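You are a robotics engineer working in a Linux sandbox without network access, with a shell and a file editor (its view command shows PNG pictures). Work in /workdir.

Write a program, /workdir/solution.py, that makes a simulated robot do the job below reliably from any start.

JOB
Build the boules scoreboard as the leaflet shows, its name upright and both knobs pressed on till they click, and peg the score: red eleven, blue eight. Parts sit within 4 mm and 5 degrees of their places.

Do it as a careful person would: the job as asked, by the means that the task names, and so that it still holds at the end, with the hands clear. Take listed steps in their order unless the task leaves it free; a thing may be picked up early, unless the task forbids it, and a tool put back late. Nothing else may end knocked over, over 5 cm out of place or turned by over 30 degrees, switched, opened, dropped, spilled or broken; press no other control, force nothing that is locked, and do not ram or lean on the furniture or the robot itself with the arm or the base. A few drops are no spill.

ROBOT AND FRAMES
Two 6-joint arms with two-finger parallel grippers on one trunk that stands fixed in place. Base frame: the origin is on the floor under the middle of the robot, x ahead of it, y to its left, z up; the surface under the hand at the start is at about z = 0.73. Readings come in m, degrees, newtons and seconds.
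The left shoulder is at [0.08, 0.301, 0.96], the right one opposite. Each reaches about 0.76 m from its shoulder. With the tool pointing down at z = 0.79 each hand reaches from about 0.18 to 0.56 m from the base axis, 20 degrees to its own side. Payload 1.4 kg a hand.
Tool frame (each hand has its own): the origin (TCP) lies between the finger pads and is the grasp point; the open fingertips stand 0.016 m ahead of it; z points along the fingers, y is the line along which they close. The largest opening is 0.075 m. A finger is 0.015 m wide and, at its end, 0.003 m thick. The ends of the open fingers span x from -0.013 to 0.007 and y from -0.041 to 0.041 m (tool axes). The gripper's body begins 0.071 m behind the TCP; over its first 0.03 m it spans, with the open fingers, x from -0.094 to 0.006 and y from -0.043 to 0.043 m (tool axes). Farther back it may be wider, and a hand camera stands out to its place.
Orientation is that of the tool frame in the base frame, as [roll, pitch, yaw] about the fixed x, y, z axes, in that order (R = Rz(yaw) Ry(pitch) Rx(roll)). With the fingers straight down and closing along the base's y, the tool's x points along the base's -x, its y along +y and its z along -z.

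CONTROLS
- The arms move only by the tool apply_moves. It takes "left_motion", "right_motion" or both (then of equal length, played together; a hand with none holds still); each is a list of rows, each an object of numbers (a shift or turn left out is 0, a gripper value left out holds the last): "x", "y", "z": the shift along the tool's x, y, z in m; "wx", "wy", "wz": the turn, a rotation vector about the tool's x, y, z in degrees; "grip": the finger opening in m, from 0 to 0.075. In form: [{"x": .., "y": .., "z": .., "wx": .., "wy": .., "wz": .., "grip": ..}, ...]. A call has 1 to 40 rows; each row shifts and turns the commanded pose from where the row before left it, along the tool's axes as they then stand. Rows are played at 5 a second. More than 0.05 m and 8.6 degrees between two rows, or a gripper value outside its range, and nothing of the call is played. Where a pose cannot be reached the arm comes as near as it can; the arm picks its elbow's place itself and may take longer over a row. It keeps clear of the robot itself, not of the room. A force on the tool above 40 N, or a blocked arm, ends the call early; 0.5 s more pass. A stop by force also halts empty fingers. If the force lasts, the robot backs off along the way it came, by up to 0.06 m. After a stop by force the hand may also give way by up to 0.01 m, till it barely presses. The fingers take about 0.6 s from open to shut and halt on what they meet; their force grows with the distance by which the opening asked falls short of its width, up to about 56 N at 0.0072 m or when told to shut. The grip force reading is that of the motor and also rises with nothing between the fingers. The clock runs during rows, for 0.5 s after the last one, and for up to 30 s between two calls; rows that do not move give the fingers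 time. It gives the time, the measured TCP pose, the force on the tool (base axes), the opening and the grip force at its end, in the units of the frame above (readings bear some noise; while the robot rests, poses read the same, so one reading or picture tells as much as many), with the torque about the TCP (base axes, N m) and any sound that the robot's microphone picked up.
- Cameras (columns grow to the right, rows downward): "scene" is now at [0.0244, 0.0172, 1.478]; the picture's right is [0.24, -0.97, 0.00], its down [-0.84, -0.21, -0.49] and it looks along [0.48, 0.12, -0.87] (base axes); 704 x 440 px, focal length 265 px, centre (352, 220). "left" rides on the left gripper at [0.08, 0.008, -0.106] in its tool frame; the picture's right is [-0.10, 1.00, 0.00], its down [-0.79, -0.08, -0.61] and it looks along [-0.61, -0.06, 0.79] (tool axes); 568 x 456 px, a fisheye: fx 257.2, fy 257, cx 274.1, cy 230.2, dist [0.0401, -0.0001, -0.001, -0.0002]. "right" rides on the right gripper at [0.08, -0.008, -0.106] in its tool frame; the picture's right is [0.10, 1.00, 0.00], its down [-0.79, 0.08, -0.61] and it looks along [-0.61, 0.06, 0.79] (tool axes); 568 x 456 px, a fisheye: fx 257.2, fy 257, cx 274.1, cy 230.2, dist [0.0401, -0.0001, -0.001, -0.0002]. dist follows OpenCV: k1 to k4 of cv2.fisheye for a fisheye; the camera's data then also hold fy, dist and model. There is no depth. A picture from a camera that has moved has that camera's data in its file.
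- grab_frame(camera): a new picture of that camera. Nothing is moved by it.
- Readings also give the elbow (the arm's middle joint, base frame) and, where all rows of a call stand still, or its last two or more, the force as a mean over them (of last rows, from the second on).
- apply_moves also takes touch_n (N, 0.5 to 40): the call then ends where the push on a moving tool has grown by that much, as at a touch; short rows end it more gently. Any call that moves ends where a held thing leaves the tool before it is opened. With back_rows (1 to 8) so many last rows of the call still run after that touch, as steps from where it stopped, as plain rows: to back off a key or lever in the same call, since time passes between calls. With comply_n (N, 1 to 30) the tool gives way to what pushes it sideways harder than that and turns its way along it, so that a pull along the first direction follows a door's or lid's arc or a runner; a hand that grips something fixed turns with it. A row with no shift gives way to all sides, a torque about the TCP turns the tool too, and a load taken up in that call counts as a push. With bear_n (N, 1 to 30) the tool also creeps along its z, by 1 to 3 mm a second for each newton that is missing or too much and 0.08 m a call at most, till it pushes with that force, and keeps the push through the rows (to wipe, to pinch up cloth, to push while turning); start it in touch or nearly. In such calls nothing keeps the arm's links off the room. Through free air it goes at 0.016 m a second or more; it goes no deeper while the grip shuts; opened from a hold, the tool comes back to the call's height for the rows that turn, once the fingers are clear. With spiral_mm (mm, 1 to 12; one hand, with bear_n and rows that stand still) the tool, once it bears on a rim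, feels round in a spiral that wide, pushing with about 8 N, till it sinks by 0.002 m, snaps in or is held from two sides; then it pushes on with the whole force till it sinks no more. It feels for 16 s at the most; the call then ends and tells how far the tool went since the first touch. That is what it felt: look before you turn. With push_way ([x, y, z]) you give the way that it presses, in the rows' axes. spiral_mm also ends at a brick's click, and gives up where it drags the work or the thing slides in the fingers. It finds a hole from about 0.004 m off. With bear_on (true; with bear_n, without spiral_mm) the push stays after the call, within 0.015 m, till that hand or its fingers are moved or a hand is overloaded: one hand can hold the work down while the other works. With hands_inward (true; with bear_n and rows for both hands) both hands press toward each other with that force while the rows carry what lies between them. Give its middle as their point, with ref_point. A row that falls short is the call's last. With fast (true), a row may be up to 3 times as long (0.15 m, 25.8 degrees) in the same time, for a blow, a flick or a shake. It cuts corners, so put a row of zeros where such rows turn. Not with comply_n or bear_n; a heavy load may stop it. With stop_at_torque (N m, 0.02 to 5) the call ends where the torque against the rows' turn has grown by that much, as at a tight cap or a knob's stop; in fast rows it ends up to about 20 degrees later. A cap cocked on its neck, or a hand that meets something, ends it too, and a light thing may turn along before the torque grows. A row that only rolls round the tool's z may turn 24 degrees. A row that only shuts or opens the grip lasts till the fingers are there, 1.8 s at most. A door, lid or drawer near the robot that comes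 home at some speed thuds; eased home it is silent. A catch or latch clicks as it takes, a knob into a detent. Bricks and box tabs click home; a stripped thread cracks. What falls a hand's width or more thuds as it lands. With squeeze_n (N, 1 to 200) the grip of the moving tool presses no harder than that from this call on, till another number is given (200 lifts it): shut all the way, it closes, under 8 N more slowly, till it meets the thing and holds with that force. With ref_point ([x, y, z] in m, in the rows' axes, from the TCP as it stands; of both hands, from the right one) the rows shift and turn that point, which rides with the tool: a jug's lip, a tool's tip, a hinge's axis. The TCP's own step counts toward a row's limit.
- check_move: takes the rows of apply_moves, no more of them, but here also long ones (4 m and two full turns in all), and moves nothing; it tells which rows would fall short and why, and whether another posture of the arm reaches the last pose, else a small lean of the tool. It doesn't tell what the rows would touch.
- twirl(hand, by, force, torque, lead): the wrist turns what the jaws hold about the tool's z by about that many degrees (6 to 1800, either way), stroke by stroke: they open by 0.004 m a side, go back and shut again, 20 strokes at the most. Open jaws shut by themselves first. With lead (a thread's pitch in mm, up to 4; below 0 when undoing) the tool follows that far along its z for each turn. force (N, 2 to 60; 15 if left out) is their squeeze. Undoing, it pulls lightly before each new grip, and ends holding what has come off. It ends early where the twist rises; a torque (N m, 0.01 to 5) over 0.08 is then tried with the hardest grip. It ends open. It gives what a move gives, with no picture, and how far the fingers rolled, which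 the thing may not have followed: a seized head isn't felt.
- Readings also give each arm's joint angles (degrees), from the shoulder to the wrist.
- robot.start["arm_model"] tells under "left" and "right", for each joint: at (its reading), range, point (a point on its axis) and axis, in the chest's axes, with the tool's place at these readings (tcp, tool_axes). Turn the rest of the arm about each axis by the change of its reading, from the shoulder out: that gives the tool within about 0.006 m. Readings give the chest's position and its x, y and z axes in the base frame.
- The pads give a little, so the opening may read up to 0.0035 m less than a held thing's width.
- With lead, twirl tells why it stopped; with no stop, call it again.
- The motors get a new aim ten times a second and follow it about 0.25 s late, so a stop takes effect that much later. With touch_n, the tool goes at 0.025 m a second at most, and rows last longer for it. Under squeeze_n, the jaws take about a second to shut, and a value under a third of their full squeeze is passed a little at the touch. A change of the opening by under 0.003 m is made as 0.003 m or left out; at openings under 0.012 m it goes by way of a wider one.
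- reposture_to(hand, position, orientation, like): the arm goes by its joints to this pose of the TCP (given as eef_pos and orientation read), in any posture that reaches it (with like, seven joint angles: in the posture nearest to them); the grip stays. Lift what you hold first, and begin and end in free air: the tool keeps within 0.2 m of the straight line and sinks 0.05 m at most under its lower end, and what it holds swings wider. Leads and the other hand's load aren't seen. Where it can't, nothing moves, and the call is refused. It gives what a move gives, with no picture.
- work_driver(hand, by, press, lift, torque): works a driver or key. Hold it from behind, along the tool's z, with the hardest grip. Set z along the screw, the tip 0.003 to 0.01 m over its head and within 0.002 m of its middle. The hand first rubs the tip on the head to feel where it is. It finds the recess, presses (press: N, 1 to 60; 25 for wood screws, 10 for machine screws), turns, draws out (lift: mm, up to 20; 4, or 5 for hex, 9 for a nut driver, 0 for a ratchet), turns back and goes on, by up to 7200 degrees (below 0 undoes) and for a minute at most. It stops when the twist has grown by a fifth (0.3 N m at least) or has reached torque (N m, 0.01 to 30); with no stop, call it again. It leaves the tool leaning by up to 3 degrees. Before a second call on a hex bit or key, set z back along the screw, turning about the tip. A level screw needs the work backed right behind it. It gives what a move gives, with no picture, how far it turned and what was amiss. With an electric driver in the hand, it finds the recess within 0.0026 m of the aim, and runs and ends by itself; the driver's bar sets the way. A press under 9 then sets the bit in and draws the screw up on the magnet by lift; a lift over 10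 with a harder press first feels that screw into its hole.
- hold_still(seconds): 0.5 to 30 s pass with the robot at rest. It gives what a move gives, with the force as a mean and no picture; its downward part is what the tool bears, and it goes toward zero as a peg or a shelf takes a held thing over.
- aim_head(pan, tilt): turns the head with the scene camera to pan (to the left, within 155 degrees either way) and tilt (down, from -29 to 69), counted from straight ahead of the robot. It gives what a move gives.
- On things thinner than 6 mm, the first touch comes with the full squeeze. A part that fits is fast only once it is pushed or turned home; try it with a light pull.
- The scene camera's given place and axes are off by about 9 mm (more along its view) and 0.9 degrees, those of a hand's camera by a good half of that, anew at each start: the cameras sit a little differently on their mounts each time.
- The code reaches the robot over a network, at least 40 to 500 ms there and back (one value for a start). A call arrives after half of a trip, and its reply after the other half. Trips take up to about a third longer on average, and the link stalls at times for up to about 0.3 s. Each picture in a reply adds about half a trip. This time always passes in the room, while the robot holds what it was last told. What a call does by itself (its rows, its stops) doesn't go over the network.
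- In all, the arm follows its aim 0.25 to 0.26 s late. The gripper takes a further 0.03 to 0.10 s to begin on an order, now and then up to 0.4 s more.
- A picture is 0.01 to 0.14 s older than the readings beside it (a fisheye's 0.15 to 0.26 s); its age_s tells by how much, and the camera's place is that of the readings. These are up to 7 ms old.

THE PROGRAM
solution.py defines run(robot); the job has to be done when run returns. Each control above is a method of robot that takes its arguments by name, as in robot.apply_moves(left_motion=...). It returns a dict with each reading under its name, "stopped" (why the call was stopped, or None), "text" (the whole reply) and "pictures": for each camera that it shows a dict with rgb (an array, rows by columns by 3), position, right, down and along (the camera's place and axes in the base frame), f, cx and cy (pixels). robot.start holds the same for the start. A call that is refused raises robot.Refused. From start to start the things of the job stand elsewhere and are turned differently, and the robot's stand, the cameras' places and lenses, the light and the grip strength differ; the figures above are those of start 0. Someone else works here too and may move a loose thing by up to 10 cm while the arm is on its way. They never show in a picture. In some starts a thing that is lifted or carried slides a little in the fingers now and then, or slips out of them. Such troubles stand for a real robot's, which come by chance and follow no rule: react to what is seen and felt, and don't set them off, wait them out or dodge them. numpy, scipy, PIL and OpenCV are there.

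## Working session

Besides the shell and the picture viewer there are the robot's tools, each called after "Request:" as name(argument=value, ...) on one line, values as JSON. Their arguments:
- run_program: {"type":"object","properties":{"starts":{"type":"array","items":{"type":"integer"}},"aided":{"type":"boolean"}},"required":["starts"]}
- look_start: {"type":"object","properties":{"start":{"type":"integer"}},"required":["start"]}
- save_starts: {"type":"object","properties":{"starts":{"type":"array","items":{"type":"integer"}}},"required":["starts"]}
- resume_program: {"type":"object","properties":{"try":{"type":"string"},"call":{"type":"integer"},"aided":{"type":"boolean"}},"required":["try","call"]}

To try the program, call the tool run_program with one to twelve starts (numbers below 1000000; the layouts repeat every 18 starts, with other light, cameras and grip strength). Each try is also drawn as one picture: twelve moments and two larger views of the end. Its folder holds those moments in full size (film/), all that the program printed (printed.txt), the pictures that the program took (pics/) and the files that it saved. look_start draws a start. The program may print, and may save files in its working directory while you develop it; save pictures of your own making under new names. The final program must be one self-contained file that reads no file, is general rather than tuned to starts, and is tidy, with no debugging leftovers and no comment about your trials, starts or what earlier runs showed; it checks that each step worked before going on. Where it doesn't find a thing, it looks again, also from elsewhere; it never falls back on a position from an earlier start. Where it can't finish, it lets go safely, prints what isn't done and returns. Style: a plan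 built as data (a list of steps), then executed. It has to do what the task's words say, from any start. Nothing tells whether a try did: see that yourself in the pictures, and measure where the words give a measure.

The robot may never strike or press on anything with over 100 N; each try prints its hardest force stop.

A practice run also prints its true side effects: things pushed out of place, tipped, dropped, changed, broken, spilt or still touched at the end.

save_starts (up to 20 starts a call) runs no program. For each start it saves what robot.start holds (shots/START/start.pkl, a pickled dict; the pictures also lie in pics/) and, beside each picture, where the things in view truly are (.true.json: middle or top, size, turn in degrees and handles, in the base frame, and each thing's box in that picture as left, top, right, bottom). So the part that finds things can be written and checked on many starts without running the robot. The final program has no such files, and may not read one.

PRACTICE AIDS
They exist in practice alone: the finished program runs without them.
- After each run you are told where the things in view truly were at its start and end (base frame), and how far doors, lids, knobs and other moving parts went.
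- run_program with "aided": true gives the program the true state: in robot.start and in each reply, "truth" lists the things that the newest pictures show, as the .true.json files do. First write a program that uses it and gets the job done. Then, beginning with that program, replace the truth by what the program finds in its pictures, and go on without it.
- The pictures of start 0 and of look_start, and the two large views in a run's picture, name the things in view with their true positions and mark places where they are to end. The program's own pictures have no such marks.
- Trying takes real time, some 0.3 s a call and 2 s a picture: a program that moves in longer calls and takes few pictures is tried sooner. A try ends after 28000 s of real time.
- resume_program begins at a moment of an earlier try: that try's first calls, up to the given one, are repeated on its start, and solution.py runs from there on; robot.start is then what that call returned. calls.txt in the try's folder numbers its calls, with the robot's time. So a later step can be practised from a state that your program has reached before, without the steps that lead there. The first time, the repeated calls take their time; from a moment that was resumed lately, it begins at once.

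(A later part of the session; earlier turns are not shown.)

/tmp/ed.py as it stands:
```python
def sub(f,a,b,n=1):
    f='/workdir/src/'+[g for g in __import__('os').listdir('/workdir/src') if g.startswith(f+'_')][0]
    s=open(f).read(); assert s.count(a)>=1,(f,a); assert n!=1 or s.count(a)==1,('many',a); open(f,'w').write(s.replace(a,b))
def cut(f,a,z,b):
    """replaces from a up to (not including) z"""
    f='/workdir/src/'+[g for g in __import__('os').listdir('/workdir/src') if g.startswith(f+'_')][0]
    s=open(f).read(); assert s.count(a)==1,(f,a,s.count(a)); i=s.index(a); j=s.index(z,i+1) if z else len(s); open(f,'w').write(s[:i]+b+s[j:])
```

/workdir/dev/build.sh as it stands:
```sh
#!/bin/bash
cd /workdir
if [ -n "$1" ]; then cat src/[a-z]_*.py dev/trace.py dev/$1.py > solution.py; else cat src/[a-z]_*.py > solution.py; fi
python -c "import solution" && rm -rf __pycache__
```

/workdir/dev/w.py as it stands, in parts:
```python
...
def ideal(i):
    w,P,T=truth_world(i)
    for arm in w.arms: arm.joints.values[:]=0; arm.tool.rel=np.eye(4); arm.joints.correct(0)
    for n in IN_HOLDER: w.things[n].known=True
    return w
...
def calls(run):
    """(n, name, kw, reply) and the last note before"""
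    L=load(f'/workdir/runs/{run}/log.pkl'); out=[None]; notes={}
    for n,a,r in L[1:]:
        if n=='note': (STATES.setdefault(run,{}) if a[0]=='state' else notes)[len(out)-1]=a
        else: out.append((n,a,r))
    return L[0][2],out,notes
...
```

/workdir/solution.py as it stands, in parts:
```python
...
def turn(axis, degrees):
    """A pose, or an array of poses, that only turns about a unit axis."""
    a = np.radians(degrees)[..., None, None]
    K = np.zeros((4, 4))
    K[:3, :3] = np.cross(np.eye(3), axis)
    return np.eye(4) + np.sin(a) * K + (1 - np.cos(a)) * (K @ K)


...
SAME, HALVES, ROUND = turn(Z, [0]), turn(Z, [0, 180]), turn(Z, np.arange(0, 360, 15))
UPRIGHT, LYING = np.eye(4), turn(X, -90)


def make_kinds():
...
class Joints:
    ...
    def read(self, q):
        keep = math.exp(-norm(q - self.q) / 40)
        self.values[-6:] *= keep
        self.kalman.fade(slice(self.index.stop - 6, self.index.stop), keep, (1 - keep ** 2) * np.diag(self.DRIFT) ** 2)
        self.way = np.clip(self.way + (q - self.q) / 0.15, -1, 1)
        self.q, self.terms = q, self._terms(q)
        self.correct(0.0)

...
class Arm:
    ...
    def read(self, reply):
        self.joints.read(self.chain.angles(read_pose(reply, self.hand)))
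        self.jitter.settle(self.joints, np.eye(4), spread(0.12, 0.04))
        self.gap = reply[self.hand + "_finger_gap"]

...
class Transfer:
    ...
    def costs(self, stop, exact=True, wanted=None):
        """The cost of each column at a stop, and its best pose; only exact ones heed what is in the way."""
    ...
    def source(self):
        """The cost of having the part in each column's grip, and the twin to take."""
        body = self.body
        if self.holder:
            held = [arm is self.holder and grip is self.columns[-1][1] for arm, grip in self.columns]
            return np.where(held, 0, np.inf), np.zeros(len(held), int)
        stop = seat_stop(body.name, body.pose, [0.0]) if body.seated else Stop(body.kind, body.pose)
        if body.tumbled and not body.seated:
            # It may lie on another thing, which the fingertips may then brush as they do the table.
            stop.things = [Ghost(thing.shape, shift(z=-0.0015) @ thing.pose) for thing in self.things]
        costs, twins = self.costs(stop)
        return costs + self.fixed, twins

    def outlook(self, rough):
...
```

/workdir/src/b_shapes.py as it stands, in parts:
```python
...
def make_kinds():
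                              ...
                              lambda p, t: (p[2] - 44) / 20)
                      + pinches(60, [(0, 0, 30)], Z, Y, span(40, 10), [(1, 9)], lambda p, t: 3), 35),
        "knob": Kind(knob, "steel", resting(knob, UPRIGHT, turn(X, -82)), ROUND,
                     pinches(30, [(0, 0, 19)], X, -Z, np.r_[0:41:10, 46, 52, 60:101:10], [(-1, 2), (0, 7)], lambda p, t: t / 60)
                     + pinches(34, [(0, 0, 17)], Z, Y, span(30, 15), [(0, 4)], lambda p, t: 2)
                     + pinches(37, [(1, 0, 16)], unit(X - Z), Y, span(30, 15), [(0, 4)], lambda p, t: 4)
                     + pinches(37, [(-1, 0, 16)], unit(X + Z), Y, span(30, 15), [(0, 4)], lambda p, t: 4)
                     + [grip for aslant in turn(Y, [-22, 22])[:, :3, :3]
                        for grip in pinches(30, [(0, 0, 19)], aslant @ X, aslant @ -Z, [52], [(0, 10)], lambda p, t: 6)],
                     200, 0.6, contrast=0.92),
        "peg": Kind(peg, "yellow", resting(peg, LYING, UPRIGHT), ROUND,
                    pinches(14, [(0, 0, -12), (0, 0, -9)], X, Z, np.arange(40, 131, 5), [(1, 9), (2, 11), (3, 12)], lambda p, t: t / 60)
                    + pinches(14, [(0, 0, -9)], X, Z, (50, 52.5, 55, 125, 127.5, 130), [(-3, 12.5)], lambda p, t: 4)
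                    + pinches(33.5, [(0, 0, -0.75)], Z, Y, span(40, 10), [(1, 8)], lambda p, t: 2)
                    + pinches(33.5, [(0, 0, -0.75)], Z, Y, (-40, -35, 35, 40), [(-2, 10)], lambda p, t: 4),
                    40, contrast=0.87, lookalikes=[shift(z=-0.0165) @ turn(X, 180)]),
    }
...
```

View /tmp/p87.png

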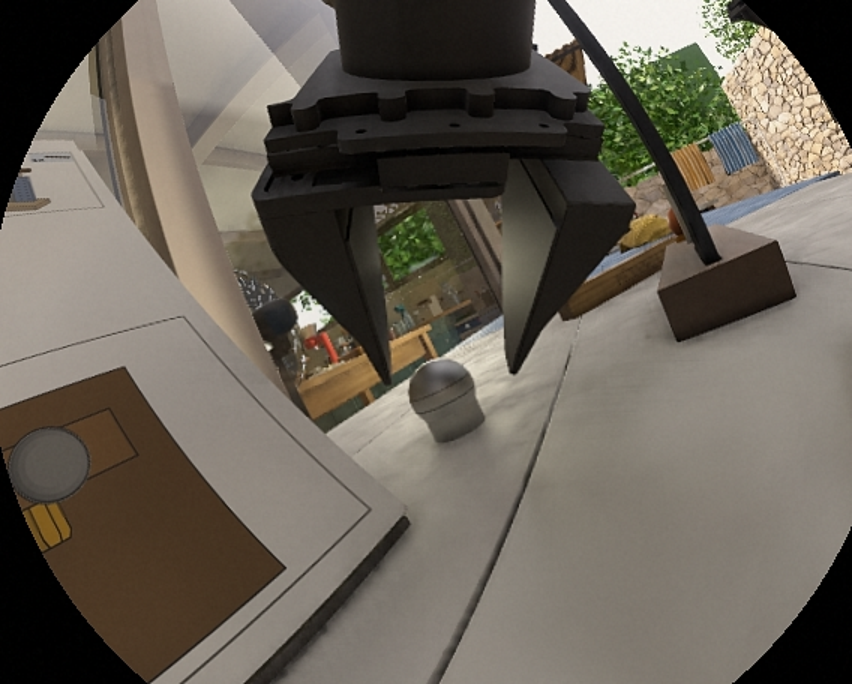

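```bash
cd /workdir; sed -n 284,336p runs/033_start335/trace.txt | cut -c1-170; cd dev; cat > q335b.py <<'E'
from w import *
st,C,N=calls('033_start335')
last=None
for k,c in enumerate(C):
    if not c or c[0]!='grab_frame': continue
    r=c[2]; T=r.get('truth') or []; T=T['things'] if isinstance(T,dict) else T
    for t in T:
        if 'knob' in t['name'] and t['centre'][0]>.52 and t['centre']!=last and k<600: print(k,t['centre']); last=t['centre']
for k in range(523,560):
    n,a,r=C[k]
    if n=='apply_moves' and 'right_motion' in a: print(k,len(a['right_motion']),np.round(r['right_eef_pos'],4),'F',r['right_force'],'J',r['right_joint angles'],r['right_finger_gap'])
w=ideal(11); print(w.arms[0].chain.crook)
E
python q335b.py
```

```text
 521  998 1080  place second knob
 521  998 1080   bring second knob False
 521  998 1098    take second knob right grip [-2. -8. 25.] z[ 0.23  0.79 -0.57]
 524 1028 1114     fingers 46.0 -> 46.4 force 0
 528 1035 1120     look right foot 71 rpos 92 hold 46 leaf 87 skno 90
 532 1046 1126     settle 4 miss [-1.3  1.6  0.8] deg 0.31 trim [-0.2  0.3 -1.1  0.7 -0.   0.3]
 534 1048 1128     look right foot 79 rpos 89 hold 53 leaf 87 skno 88
 540 1063 1136     settle 6 miss [-0.7  0.9  1.3] deg 0.19 trim [-0.3  0.4 -1.4  0.7 -0.1  0.6]
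 542 1065 1137     glide miss [ 1.  -1.5  2.2] deg 0.2 
 544 1066 1137     glide miss [ 0.6 -0.1  2. ] deg 0.2 
 546 1067 1138     glide miss [-0.1  0.4  0.9] deg 0.3 
 547 1069 1139     fingers 0.0 -> 27.9 force 56
 549 1071 1142     glide miss [-1.4 -0.7 -6.5] deg 0.7 
 551 1072 1144     look right foot 79 rpos 89 hold 74 leaf 71 skno 87 
 551 1072 1231    ! bring NoGrip('no grip takes the second knob to its place')
 551 1072 1231   set_down right
 551 1072 1304    put right 
 557 1116 1342     look right foot 55 hold 85 leaf 75 jack 83 chal 76 skno 95 
 559 1122 1347     settle 2 miss [-0.4  1.   1.5] deg 0.76 trim [-0.2  0.4 -0.4  0.3 -0.1  0.3]
 561 1124 1349     glide miss [-1.3 -0.6 -1.5] deg 0.2 
 563 1125 1350     relax 
 563 1125 1350     release right
 564 1126 1351      fingers 43.9 -> 43.9 force 0
 566 1129 1353      glide miss [-1.2 -0.7 -4.3] deg 0.4 
 568 1130 1354     look right foot 55 hold 86 leaf 83 jack 78 chal 81 skno 65 speg 72
 568 1130 1354   lose second knob tumbled=False
 568 1130 1354   ! place NoGrip('no grip takes the second knob to its place')
 568 1130 1354  find
 568 1130 1354   observe left  
 572 1147 1364   observe right  
 578 1155 1373   look left,right,scene foot 67 rpos 93/50 hold 92/75/79 nbar 54/71 leaf 91/75!/83 jack 80/72 chal 57/67 fkno 86/66 speg 64/73
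 578 1155 1384   search second knob True [ 531.19 -250.57]
 578 1155 1384  place second knob
 578 1155 1384   bring second knob False
 578 1155 1394    take second knob right grip [ 0. -2. 18.] z[0. 1. 0.]
 583 1195 1415     fingers 46.0 -> 46.9 force 0
 587 1203 1421     look right hold 83 jack 73 chal 85 skno 76
 589 1208 1424     settle 2 miss [-1.3  0.2 -1.8] deg 0.66 trim [-0.1  0.  -0.4  0.3 -0.1  0.4]
 591 1210 1426     look right hold 78 jack 80 chal 77 skno 77
 593 1215 1428     settle 2 miss [0.2 1.2 2.1] deg 0.45 trim [-0.2  0.2 -0.3  0.2 -0.1  0.5]
 595 1217 1429     glide miss [0.1 1.  0.3] deg 0.3 
 596 1218 1430     fingers 0.0 -> 28.9 force 56
 598 1220 1432     glide miss [-0.7 -0.1 -3.8] deg 0.3 
 600 1222 1435     look right hold 80 jack 74 chal 79 skno 92 
 600 1222 1448    put right 
 604 1243 1467     look right hold 93 jack 80 chal 74 skno 98 fpeg 74 speg 65 
 606 1248 1471     settle 2 miss [-0.5  0.9  1.1] deg 0.87 trim [-0.2  0.2 -0.1  0.1 -0.2  0.4]
 608 1250 1473     glide miss [-0.9  0.6 -0.5] deg 0.4 
 610 1252 1474     relax 
 610 1252 1474     release right
 611 1253 1475      fingers 44.9 -> 44.9 force 0
 613 1256 1477      glide miss [-2.  -1.6 -3.2] deg 0.5 
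 615 1257 1479     look right hold 91 jack 79 chal 75 skno 73 fpeg 87 speg 59
10 [0.691, 0.012, 0.747]
551 [0.691, 0.011, 0.77]
568 [0.53, -0.26, 0.744]
524 1 [ 0.4333 -0.0014  1.0143] F [-1.6, -1.2, 0.1] J [36.4, 14.4, 0.0, 89.4, 43.1, 69.0, -99.9] 0.0464
526 25 [ 0.6553 -0.0121  0.7934] F [-8.1, -3.0, 3.8] J [24.5, 63.9, 0.0, 68.3, -8.6, 75.6, -38.0] 0.0464
530 21 [ 0.6604 -0.0055  0.7761] F [0.0, 0.6, 0.1] J [24.8, 68.1, 0.0, 63.4, -7.4, 75.8, -37.2] 0.0464
532 19 [ 0.6624 -0.0034  0.7815] F [-5.9, -2.7, 0.7] J [25.0, 68.1, 0.0, 62.3, -6.3, 75.9, -37.2] 0.0464
536 20 [0.6688 0.0014 0.7732] F [-1.4, 0.9, -0.6] J [25.1, 71.4, 0.0, 57.1, -4.2, 76.0, -37.1] 0.0464
538 19 [0.6693 0.0021 0.7773] F [1.8, -0.1, -1.9] J [25.2, 70.9, 0.0, 57.6, -4.8, 76.3, -36.9] 0.0464
540 18 [0.6701 0.0013 0.7775] F [-3.9, -2.2, -0.5] J [25.1, 70.9, 0.0, 57.7, -5.0, 76.3, -36.7] 0.0464
542 4 [0.682  0.0099 0.7681] F [-8.6, -4.1, 2.5] J [25.3, 76.8, 0.0, 47.7, -1.0, 76.3, -36.5] 0.0464
544 1 [0.6816 0.0113 0.768 ] F [-2.1, -0.7, 1.9] J [25.5, 76.8, 0.0, 47.6, -1.0, 76.3, -36.5] 0.0464
546 1 [0.681  0.0118 0.7669] F [-9.8, -6.2, 3.0] J [25.6, 76.9, 0.0, 47.6, -1.0, 76.7, -36.3] 0.0464
547 1 [0.6815 0.0129 0.766 ] F [-5.7, -2.5, 1.3] J [25.6, 77.4, 0.0, 47.0, -0.8, 76.6, -36.3] 0.0279
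549 6 [0.6804 0.0121 0.7905] F [3.4, 0.7, -2.5] J [25.6, 74.1, 0.0, 47.5, 2.5, 76.6, -36.3] 0.0279
553 40 [ 0.5783 -0.2125  0.8736] F [-7.6, 0.1, 0.2] J [10.8, 38.3, 0.0, 81.9, 25.3, 92.3, -6.3] 0.0279
555 10 [ 0.5178 -0.257   0.7992] F [2.7, 0.8, -0.3] J [5.8, 44.1, 0.0, 84.9, 34.1, 91.1, -0.4] 0.0279
559 17 [ 0.5192 -0.2589  0.7893] F [-4.8, 0.1, -0.3] J [5.4, 46.9, 0.0, 82.0, 35.9, 90.9, 0.0] 0.0279
13.763876474616374
```

```bash
cd /workdir; for r in $(ls runs | grep -E "_start" | awk -F_start '{ if ($2 % 18 == 11) print }'); do echo == $r; cut -c1-130 runs/$r/printed.txt | uniq -c | head -8; [ -f runs/$r/trace.txt ] && grep -E "take .* knob|search .* knob True \[(6[6-9]|7)" runs/$r/trace.txt | cut -c1-110 | head -8; done; python - <<'E'
from PIL import Image
import glob
fs=sorted(glob.glob('/workdir/runs/032_start335/film/*')); print([f.split('/')[-1] for f in fs])
M=Image.new('RGB',(1280,960))
for k,f in enumerate(fs): M.paste(Image.open(f).convert('RGB').crop((200,90,440,270)).resize((427,320)).resize((426,240)) ,(427*(k%3),240*(k//3)))
M.save('/tmp/m335.png')
E
```

```text
== 015_start29
   6   16   35   search second knob True [689.37  11.27]
== 016_start29
      1 lay the foot ready: missed the foot
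      1 slide the slate between the posts: the slate won't go in
      1 press the left knob on till it clicks: out of reach
      2 press the left knob on till it clicks: no grip moves the first knob
      1 press the left knob on till it clicks: out of reach
      1 press the right knob on till it clicks: the second knob isn't home
      1 press the right knob on till it clicks: the second knob isn't where it was
      1 press the right knob on till it clicks: missed the second knob
   6   16   25   search second knob True [689.78  11.64]
  16   51   87   search second knob True [688.28  10.91]
  52  172  496    take first knob left grip [ 0.  1. 21.] z[ 0.  0. -1.]
  60  196  519    take first knob left grip [ 0.  1. 21.] z[ 0.  0. -1.]
  64  206  531    take first knob left grip [ 0.  1. 21.] z[ 0.  0. -1.]
 580 1673 2625    take first knob left grip [ 0. -2. 20.] z[ 0.    0.5  -0.87]
 740 2123 3466    take second knob left grip [ 0. -6. 23.] z[ 0.    0.79 -0.62]
 813 2338 3843    take second knob left grip [ 0. -2. 26.] z[ 0.    0.34 -0.94]
== 017_start47
      1 stand the red post on the left: the board has moved
      1 put the name bar on, upright: stopped in row 14 (left hand): the held thing left the tool; the commanded pose is now the measured 
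      1 put the name bar on, upright: the name bar slipped out
      1 The board is built and the score is pegged.
   6   16   16   search second knob True [690.41  11.05]
 389 1092 1586    take first knob left grip [ 0. -2. 26.] z[ 0.    0.34 -0.94]
 432 1201 1713    take second knob left grip [ 0. -6. 23.] z[ 0.    0.79 -0.62]
== 018_start65
      1 make room for the board: no grip moves the blue post
      1 slide the slate between the posts: no grip takes the slate to its place
      1 slide the slate between the posts: stopped in row 6 (right hand): the held thing left the tool; the commanded pose is now the meas
      1 slide the slate between the posts: the slate slipped out
      1 slide the slate between the posts: the slate isn't home
      1 slide the slate between the posts: the slate isn't where it was
      1 know where all parts are: stopped in row 7 (left hand): the held thing left the tool; the commanded pose is now the measured one
      2 slide the slate between the posts: no grip takes the slate to its place
   6   19   38   search second knob True [702.5   11.63]
  16   48  104   search second knob True [701.01   9.38]
  21   57  461    take first knob left grip [ 0.  1. 21.] z[ 0.  0. -1.]
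== 019_start83
      1 The board is built and the score is pegged.
   6   19   23   search first knob True [688.19  13.46]
  16   46   72   search first knob True [688.82  14.05]
 130  313  753     take first knob left grip [ 0. -6. 23.] z[ 0.    0.79 -0.62]
 337  870 1431    take first knob left grip [ 0. -2. 26.] z[ 0.    0.34 -0.94]
 384  969 1560    take second knob right grip [ 0. -3. 25.] z[ 0.    0.5  -0.87]
== 023_start137
      1 make room for the board: no grip moves the second knob
      1 press the left knob on till it clicks: no clear way
      1 press the left knob on till it clicks: something stops the fingers before the first knob
      1 press the right knob on till it clicks: missed the second knob
      2 stand the chalk in its hole: the chalk isn't home
      1 The board is built and the score is pegged.
  10   15   20   search second knob True [700.74  29.32]
  24   44   87   search second knob True [696.4   22.21]
 253  434  974     take second knob left grip [ 0. -6. 23.] z[ 0.    0.79 -0.62]
 502  866 1552    take first knob left grip [ 0. -3. 25.] z[ 0.    0.5  -0.87]
 502  866 1565    take first knob right grip [ 0. -3. 25.] z[ 0.    0.5  -0.87]
 531  925 1601     ! take Trouble('something stops the fingers before the first knob')
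 531  925 1601    take first knob left grip [ 0. -2. 21.] z[ 0.    0.34 -0.94]
 601 1025 1726    take second knob left grip [ 0.  1. 21.] z[ 0.  0. -1.]
== 027_start155
      1 lay the foot ready: something stops the fingers before the foot
      1 put the name bar on, upright: stopped in row 6 (right hand): the held thing left the tool; the commanded pose is now the measured 
      1 put the name bar on, upright: the name bar slipped out
      1 peg red 11: the first peg isn't home
      1 The board is built and the score is pegged.
  10   16   17   search first knob True [685.46  20.06]
  24   46   56   search first knob True [685.21  16.76]
 206  385  899     take first knob left grip [ 0. -6. 23.] z[ 0.    0.79 -0.62]
 546 1073 1719    take first knob left grip [ 0. -2. 21.] z[ 0.    0.34 -0.94]
 628 1201 1869    take second knob right grip [ 0. -3. 25.] z[ 0.    0.5  -0.87]
== 028_start173
      1 peg blue 8: the second peg isn't home
      1 The board is built and the score is pegged.
  10   16   23   search second knob True [681.07  18.21]
  24   44   81   search second knob True [684.09  16.32]
 189  334  887     take second knob left grip [ 0. -6. 23.] z[ 0.    0.79 -0.62]
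 475  820 1659    take first knob left grip [ 0. -2. 21.] z[ 0.    0.34 -0.94]
 545  916 1809    take second knob left grip [ 0.  1. 21.] z[ 0.  0. -1.]
 584  975 1879    take second knob right grip [ 0. -3. 25.] z[ 0.    0.5  -0.87]
== 031_start227
      1 make room for the board: no grip moves the second knob
      1 press the right knob on till it clicks: the second knob isn't home
      1 press the right knob on till it clicks: the second knob isn't where it was
      1 press the right knob on till it clicks: missed the second knob
      1 press the right knob on till it clicks: something stops the fingers before the second knob
      1 press the right knob on till it clicks: stopped in row 12 (right hand): the held thing left the tool; the commanded pose is now th
      1 press the right knob on till it clicks: the second knob slipped out
      1 press the right knob on till it clicks: the second knob isn't home
== 032_start335
      1 make room for the board: the second knob isn't where it was
      8 press the right knob on till it clicks: no grip takes the second knob to its place
      1 Not done: press the right knob on till it clicks; stand the chalk in its hole; lay the jack on its ring; peg red 11; peg blue 8; l
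== 033_start335
      1 make room for the board: stopped in row 6 (left hand): the force on the tool passed its limit at 40 N (the readings are from after
      1 press the right knob on till it clicks: no grip takes the second knob to its place
      1 peg red 11: the first peg isn't home
      1 The board is built and the score is pegged.
  10   18   18   search second knob True [692.42  27.15]
  24   51   50   search second knob True [692.14  25.46]
  74  160  271     take second knob left grip [ 2. -8. 25.] z[-0.23  0.79 -0.57]
 451  891  960    take first knob left grip [ 0. -3. 25.] z[ 0.    0.5  -0.87]
 521  998 1098    take second knob right grip [-2. -8. 25.] z[ 0.23  0.79 -0.57]
 578 1155 1394    take second knob right grip [ 0. -2. 18.] z[0. 1. 0.]
 615 1257 1488    take second knob right grip [ 0. -2. 20.] z[ 0.    0.72 -0.69]
 650 1335 1565    take second knob right grip [ 0. -2. 21.] z[ 0.    0.34 -0.94]
['00_0s.png', '01_52s.png', '02_115s.png', '03_194s.png', '04_282s.png', '05_419s.png', '06_568s.png', '07_831s.png', '08_972s.png', '09_1149s.png', '10_1209s.png', '11_1299s.png']
```

View /tmp/m335.png

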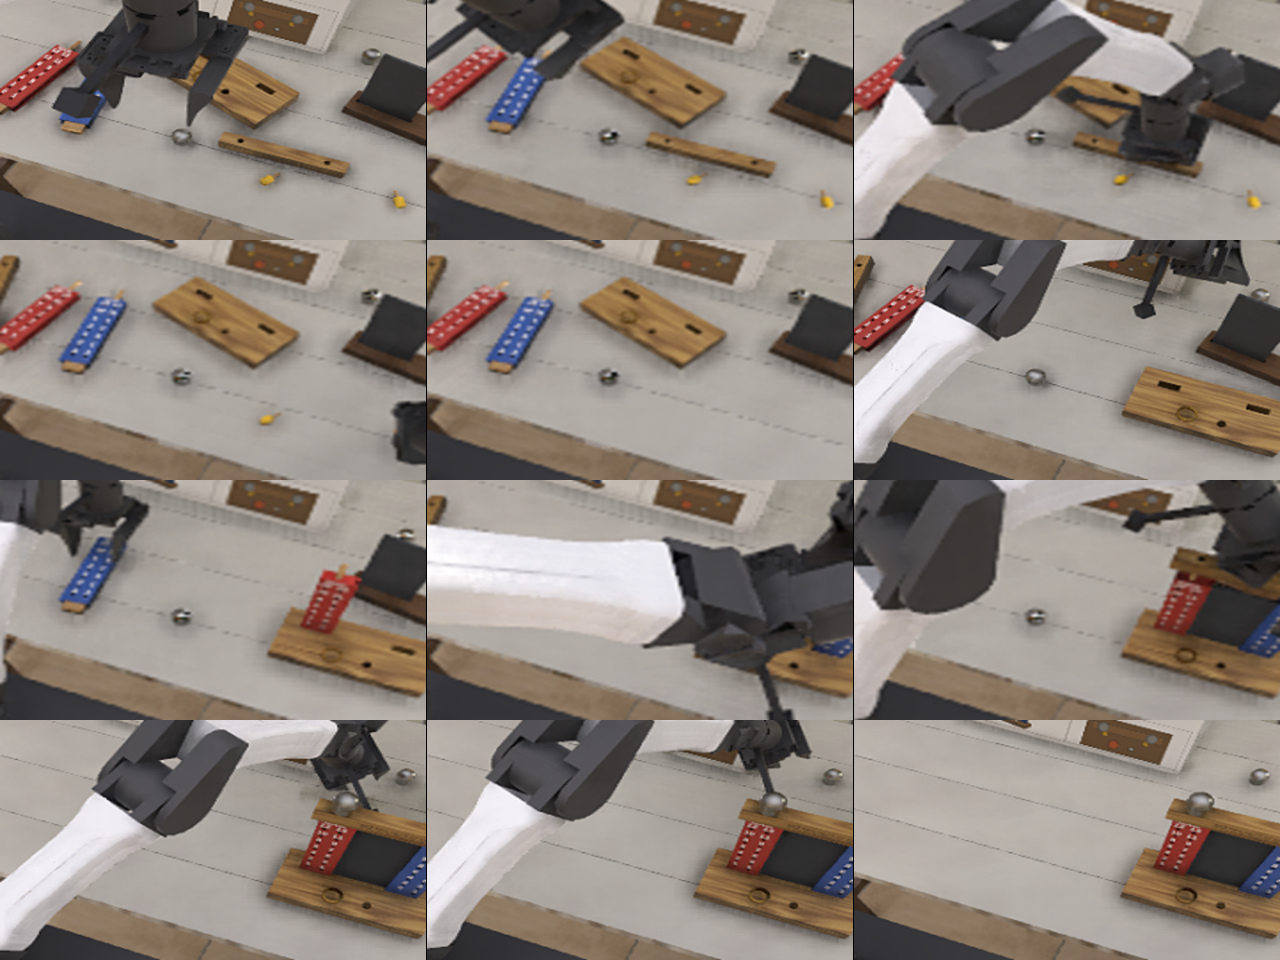

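```bash
cd /workdir; cat > /tmp/e4.py <<'E'
exec(open('/tmp/ed.py').read())
sub('b',"[52], [(0, 10)], lambda p, t: 6)],","[52], [(0, 10)], lambda p, t: LAST_RESORT)],")
sub('b','''UPRIGHT, LYING = np.eye(4), turn(X, -90)
''','''UPRIGHT, LYING = np.eye(4), turn(X, -90)
LAST_RESORT = 20.0           # the cost from which a grip is only tried where no other will do
''')
sub('g','''        costs, twins = self.costs(stop)
        if body.awkward and np.isinf(costs + self.fixed).all():
''','''        costs, twins = self.costs(stop, wanted=self.fixed < LAST_RESORT)
        if body.awkward and np.isinf(costs).all():
''')
E
python /tmp/e4.py; dev/build.sh; cp solution.py /tmp/cand_034.py; cp /tmp/final_032.py solution.py; cd dev; SITE=1 timeout 500 python -u fake.py 11 14 2>&1 | tail
```

```text
11: (0.42 -0.03) -90 76s  n=17 spe:r nba:l fpe:l ffo:l fkn:l rpo:l bpo:l ssl:r nba:l fkn:l 35N skn:r 30N cch:r jja:r fpe:l spe:r | robot 939s pics 124 cpu 232s
14: (0.52 0.40) -30 80s  n=17 bpo:l ffo:l rpo:l rpo:l bpo:l bpo:l bpo:l ssl:l nba:l fkn:l 35N skn:l 26N cch:l jja:l fpe:l spe:l | robot 937s pics 124 cpu 161s
```

```bash
cd /workdir; dev/build.sh x1; wc -l solution.py
```

```text
2712 solution.py
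```

Request:
run_program(starts=[335,227], aided=true)

```text
start 335: the program ran to its end; ended at 2149 s after 1100 calls; force stops 0; side effects: none; picture: runs/034_start335/film.png
truly, at the start (base frame, m): scoreboard foot middle [0.537, 0.209, 0.745], turned -111.0 degrees; red score post middle [0.44, 0.488, 0.739], turned -99.0 degrees; score peg middle [0.357, 0.066, 0.737], turned -121.0 degrees; blue score post middle [0.444, 0.389, 0.739], turned -84.0 degrees; score peg middle [0.387, -0.111, 0.737], turned -61.0 degrees; slate middle [0.557, -0.043, 0.816], turned -101.0 degrees; chalk stick middle [0.539, -0.128, 0.766], turned -101.0 degrees; jack ball middle [0.528, -0.181, 0.767], turned -101.0 degrees; name bar middle [0.408, 0.067, 0.742], turned 91.0 degrees; ball knob middle [0.691, 0.012, 0.747], turned -165.0 degrees; ball knob middle [0.386, 0.216, 0.747], turned 154.0 degrees
truly, at the end (base frame, m): scoreboard foot middle [0.414, -0.038, 0.745], turned -91.0 degrees; red score post middle [0.437, 0.023, 0.846], turned -91.0 degrees; score peg middle [0.424, -0.094, 0.856], turned -88.0 degrees; blue score post middle [0.435, -0.101, 0.846], turned -91.0 degrees; score peg middle [0.426, 0.016, 0.876], turned -88.0 degrees; slate middle [0.436, -0.04, 0.836], turned -91.0 degrees; chalk stick middle [0.387, -0.063, 0.767], turned -121.0 degrees; jack ball middle [0.388, -0.013, 0.771], turned -45.0 degrees; name bar middle [0.436, -0.039, 0.933], turned 89.0 degrees; ball knob middle [0.435, -0.104, 0.962], turned 122.0 degrees; ball knob middle [0.437, 0.026, 0.962], turned 137.0 degrees
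stand the red post on the left: stopped in row 6 (left hand): the held thing left the tool; the commanded pose is now the measured one
stand the red post on the left: the red post slipped out
stand the blue post on the right: stopped in row 6 (left hand): the held thing left the tool; the commanded pose is now the measured one
stand the blue post on the right: the blue post slipped out
slide the slate between the posts: stopped in row 6 (right hand): the held thing left the tool; the commanded pose is now the measured one
slide the slate between the posts: the slate slipped out
The board is built and the score is pegged.

start 227: the program ran to its end; ended at 1668 s after 994 calls; force stops 0; side effects: none; picture: runs/034_start227/film.png
truly, at the start (base frame, m): scoreboard foot middle [0.537, 0.209, 0.745], turned -111.0 degrees; red score post middle [0.44, 0.488, 0.739], turned -99.0 degrees; score peg middle [0.357, 0.066, 0.737], turned -121.0 degrees; blue score post middle [0.444, 0.389, 0.739], turned -84.0 degrees; score peg middle [0.387, -0.111, 0.737], turned -61.0 degrees; slate middle [0.557, -0.043, 0.816], turned -101.0 degrees; chalk stick middle [0.539, -0.128, 0.766], turned -101.0 degrees; jack ball middle [0.528, -0.181, 0.767], turned -101.0 degrees; name bar middle [0.408, 0.067, 0.742], turned 91.0 degrees; ball knob middle [0.691, 0.012, 0.747], turned -165.0 degrees; ball knob middle [0.386, 0.216, 0.747], turned 154.0 degrees
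truly, at the end (base frame, m): scoreboard foot middle [0.406, -0.023, 0.745], turned -89.0 degrees; red score post middle [0.427, 0.039, 0.846], turned -89.0 degrees; score peg middle [0.415, 0.032, 0.876], turned -90.0 degrees; blue score post middle [0.429, -0.085, 0.846], turned -89.0 degrees; score peg middle [0.418, -0.078, 0.856], turned -83.0 degrees; slate middle [0.428, -0.023, 0.836], turned -88.0 degrees; chalk stick middle [0.381, -0.049, 0.767], turned -104.0 degrees; jack ball middle [0.379, 0.001, 0.771], turned -49.0 degrees; name bar middle [0.428, -0.022, 0.933], turned 92.0 degrees; ball knob middle [0.429, -0.088, 0.962], turned -142.0 degrees; ball knob middle [0.427, 0.042, 0.962], turned 138.0 degrees
The board is built and the score is pegged.
```

```bash
cd /workdir; dev/build.sh; cmp solution.py /tmp/cand_034.py && echo final-build; grep -B4 -A1 "REPLY stopped" runs/034_start335/trace.txt | cut -c1-140; grep -h -E "take .* knob" runs/034_start335/trace.txt runs/034_start227/trace.txt | cut -c1-110; cat dev/ends.py
```

```text
final-build
 259  478  472     glide miss [2.  0.8 0.6] deg 0.2 
 261  480  472     glide miss [ 1.7  0.  -0.1] deg 0.6 
 263  481  473     glide miss [-0.1 -0.3  0. ] deg 0.0 
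 264  483  475     fingers 0.0 -> 45.5 force 56
 266  486  477       REPLY stopped in row 6 (left hand): the held thing left the tool; the commanded pose is now the measured one ['stopped 
 266  486  477       ! play Trouble('stopped in row 6 (left hand): the held thing left the tool; the commanded pose is now the measured one'
--
 347  672  649     look left bpos 91 nbar 93 leaf 77 fkno 82 skno 63
 349  677  652     settle 2 miss [-1.1  0.1 -1.1] deg 0.21 trim [ 0.2  0.2 -0.5  0.2  0.2  0.2]
 351  678  653     glide miss [0.3 0.3 1.1] deg 0.4 
 352  680  654     fingers 0.0 -> 45.5 force 56
 354  683  656       REPLY stopped in row 6 (left hand): the held thing left the tool; the commanded pose is now the measured one ['stopped 
 354  683  656       ! play Trouble('stopped in row 6 (left hand): the held thing left the tool; the commanded pose is now the measured one'
--
 445  906  883     settle 4 miss [-0.5  0.6 -0.2] deg 0.17 trim [ 0.   0.3 -0.   0.1 -0.1  0.2]
 447  908  885     glide miss [-1.1 -1.5  0.1] deg 0.4 
 449  909  885     glide miss [ 0.3 -0.4  0.2] deg 0.3 
 450  910  887     fingers 0.0 -> 5.6 force 56
 452  913  890       REPLY stopped in row 6 (right hand): the held thing left the tool; the commanded pose is now the measured one ['stopped
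 452  913  890       ! play Trouble('stopped in row 6 (right hand): the held thing left the tool; the commanded pose is now the measured one
 203  374  392     take second knob left grip [ 0. -6. 23.] z[ 0.    0.79 -0.62]
 664 1329 1301    take first knob left grip [ 0. -2. 21.] z[ 0.    0.34 -0.94]
 738 1440 1400    take second knob right grip [ 0. -2. 26.] z[ 0.    0.34 -0.94]
 197  319  414     take second knob left grip [ 0. -6. 23.] z[ 0.    0.79 -0.62]
 525  900 1065    take first knob left grip [ 0. -2. 26.] z[ 0.    0.34 -0.94]
 595  997 1174    take second knob right grip [ 0. -2. 26.] z[ 0.    0.34 -0.94]
from ok import *
import re
for l in open('ends/%s.txt'%sys.argv[1]):
    k,r=l.split(':',1)
    th=[dict(name=n.strip(),centre=np.array(eval(c)),yaw=float(y)) for n,c,y in re.findall(r'([a-z ]+) middle (\[.*?\]), turned (\S+)',r)]
    f=th[0]['yaw']
    print(k,judge(th),' peg yaws',[wrap(t['yaw']-f) for t in th if t['name']=='score peg'])
```

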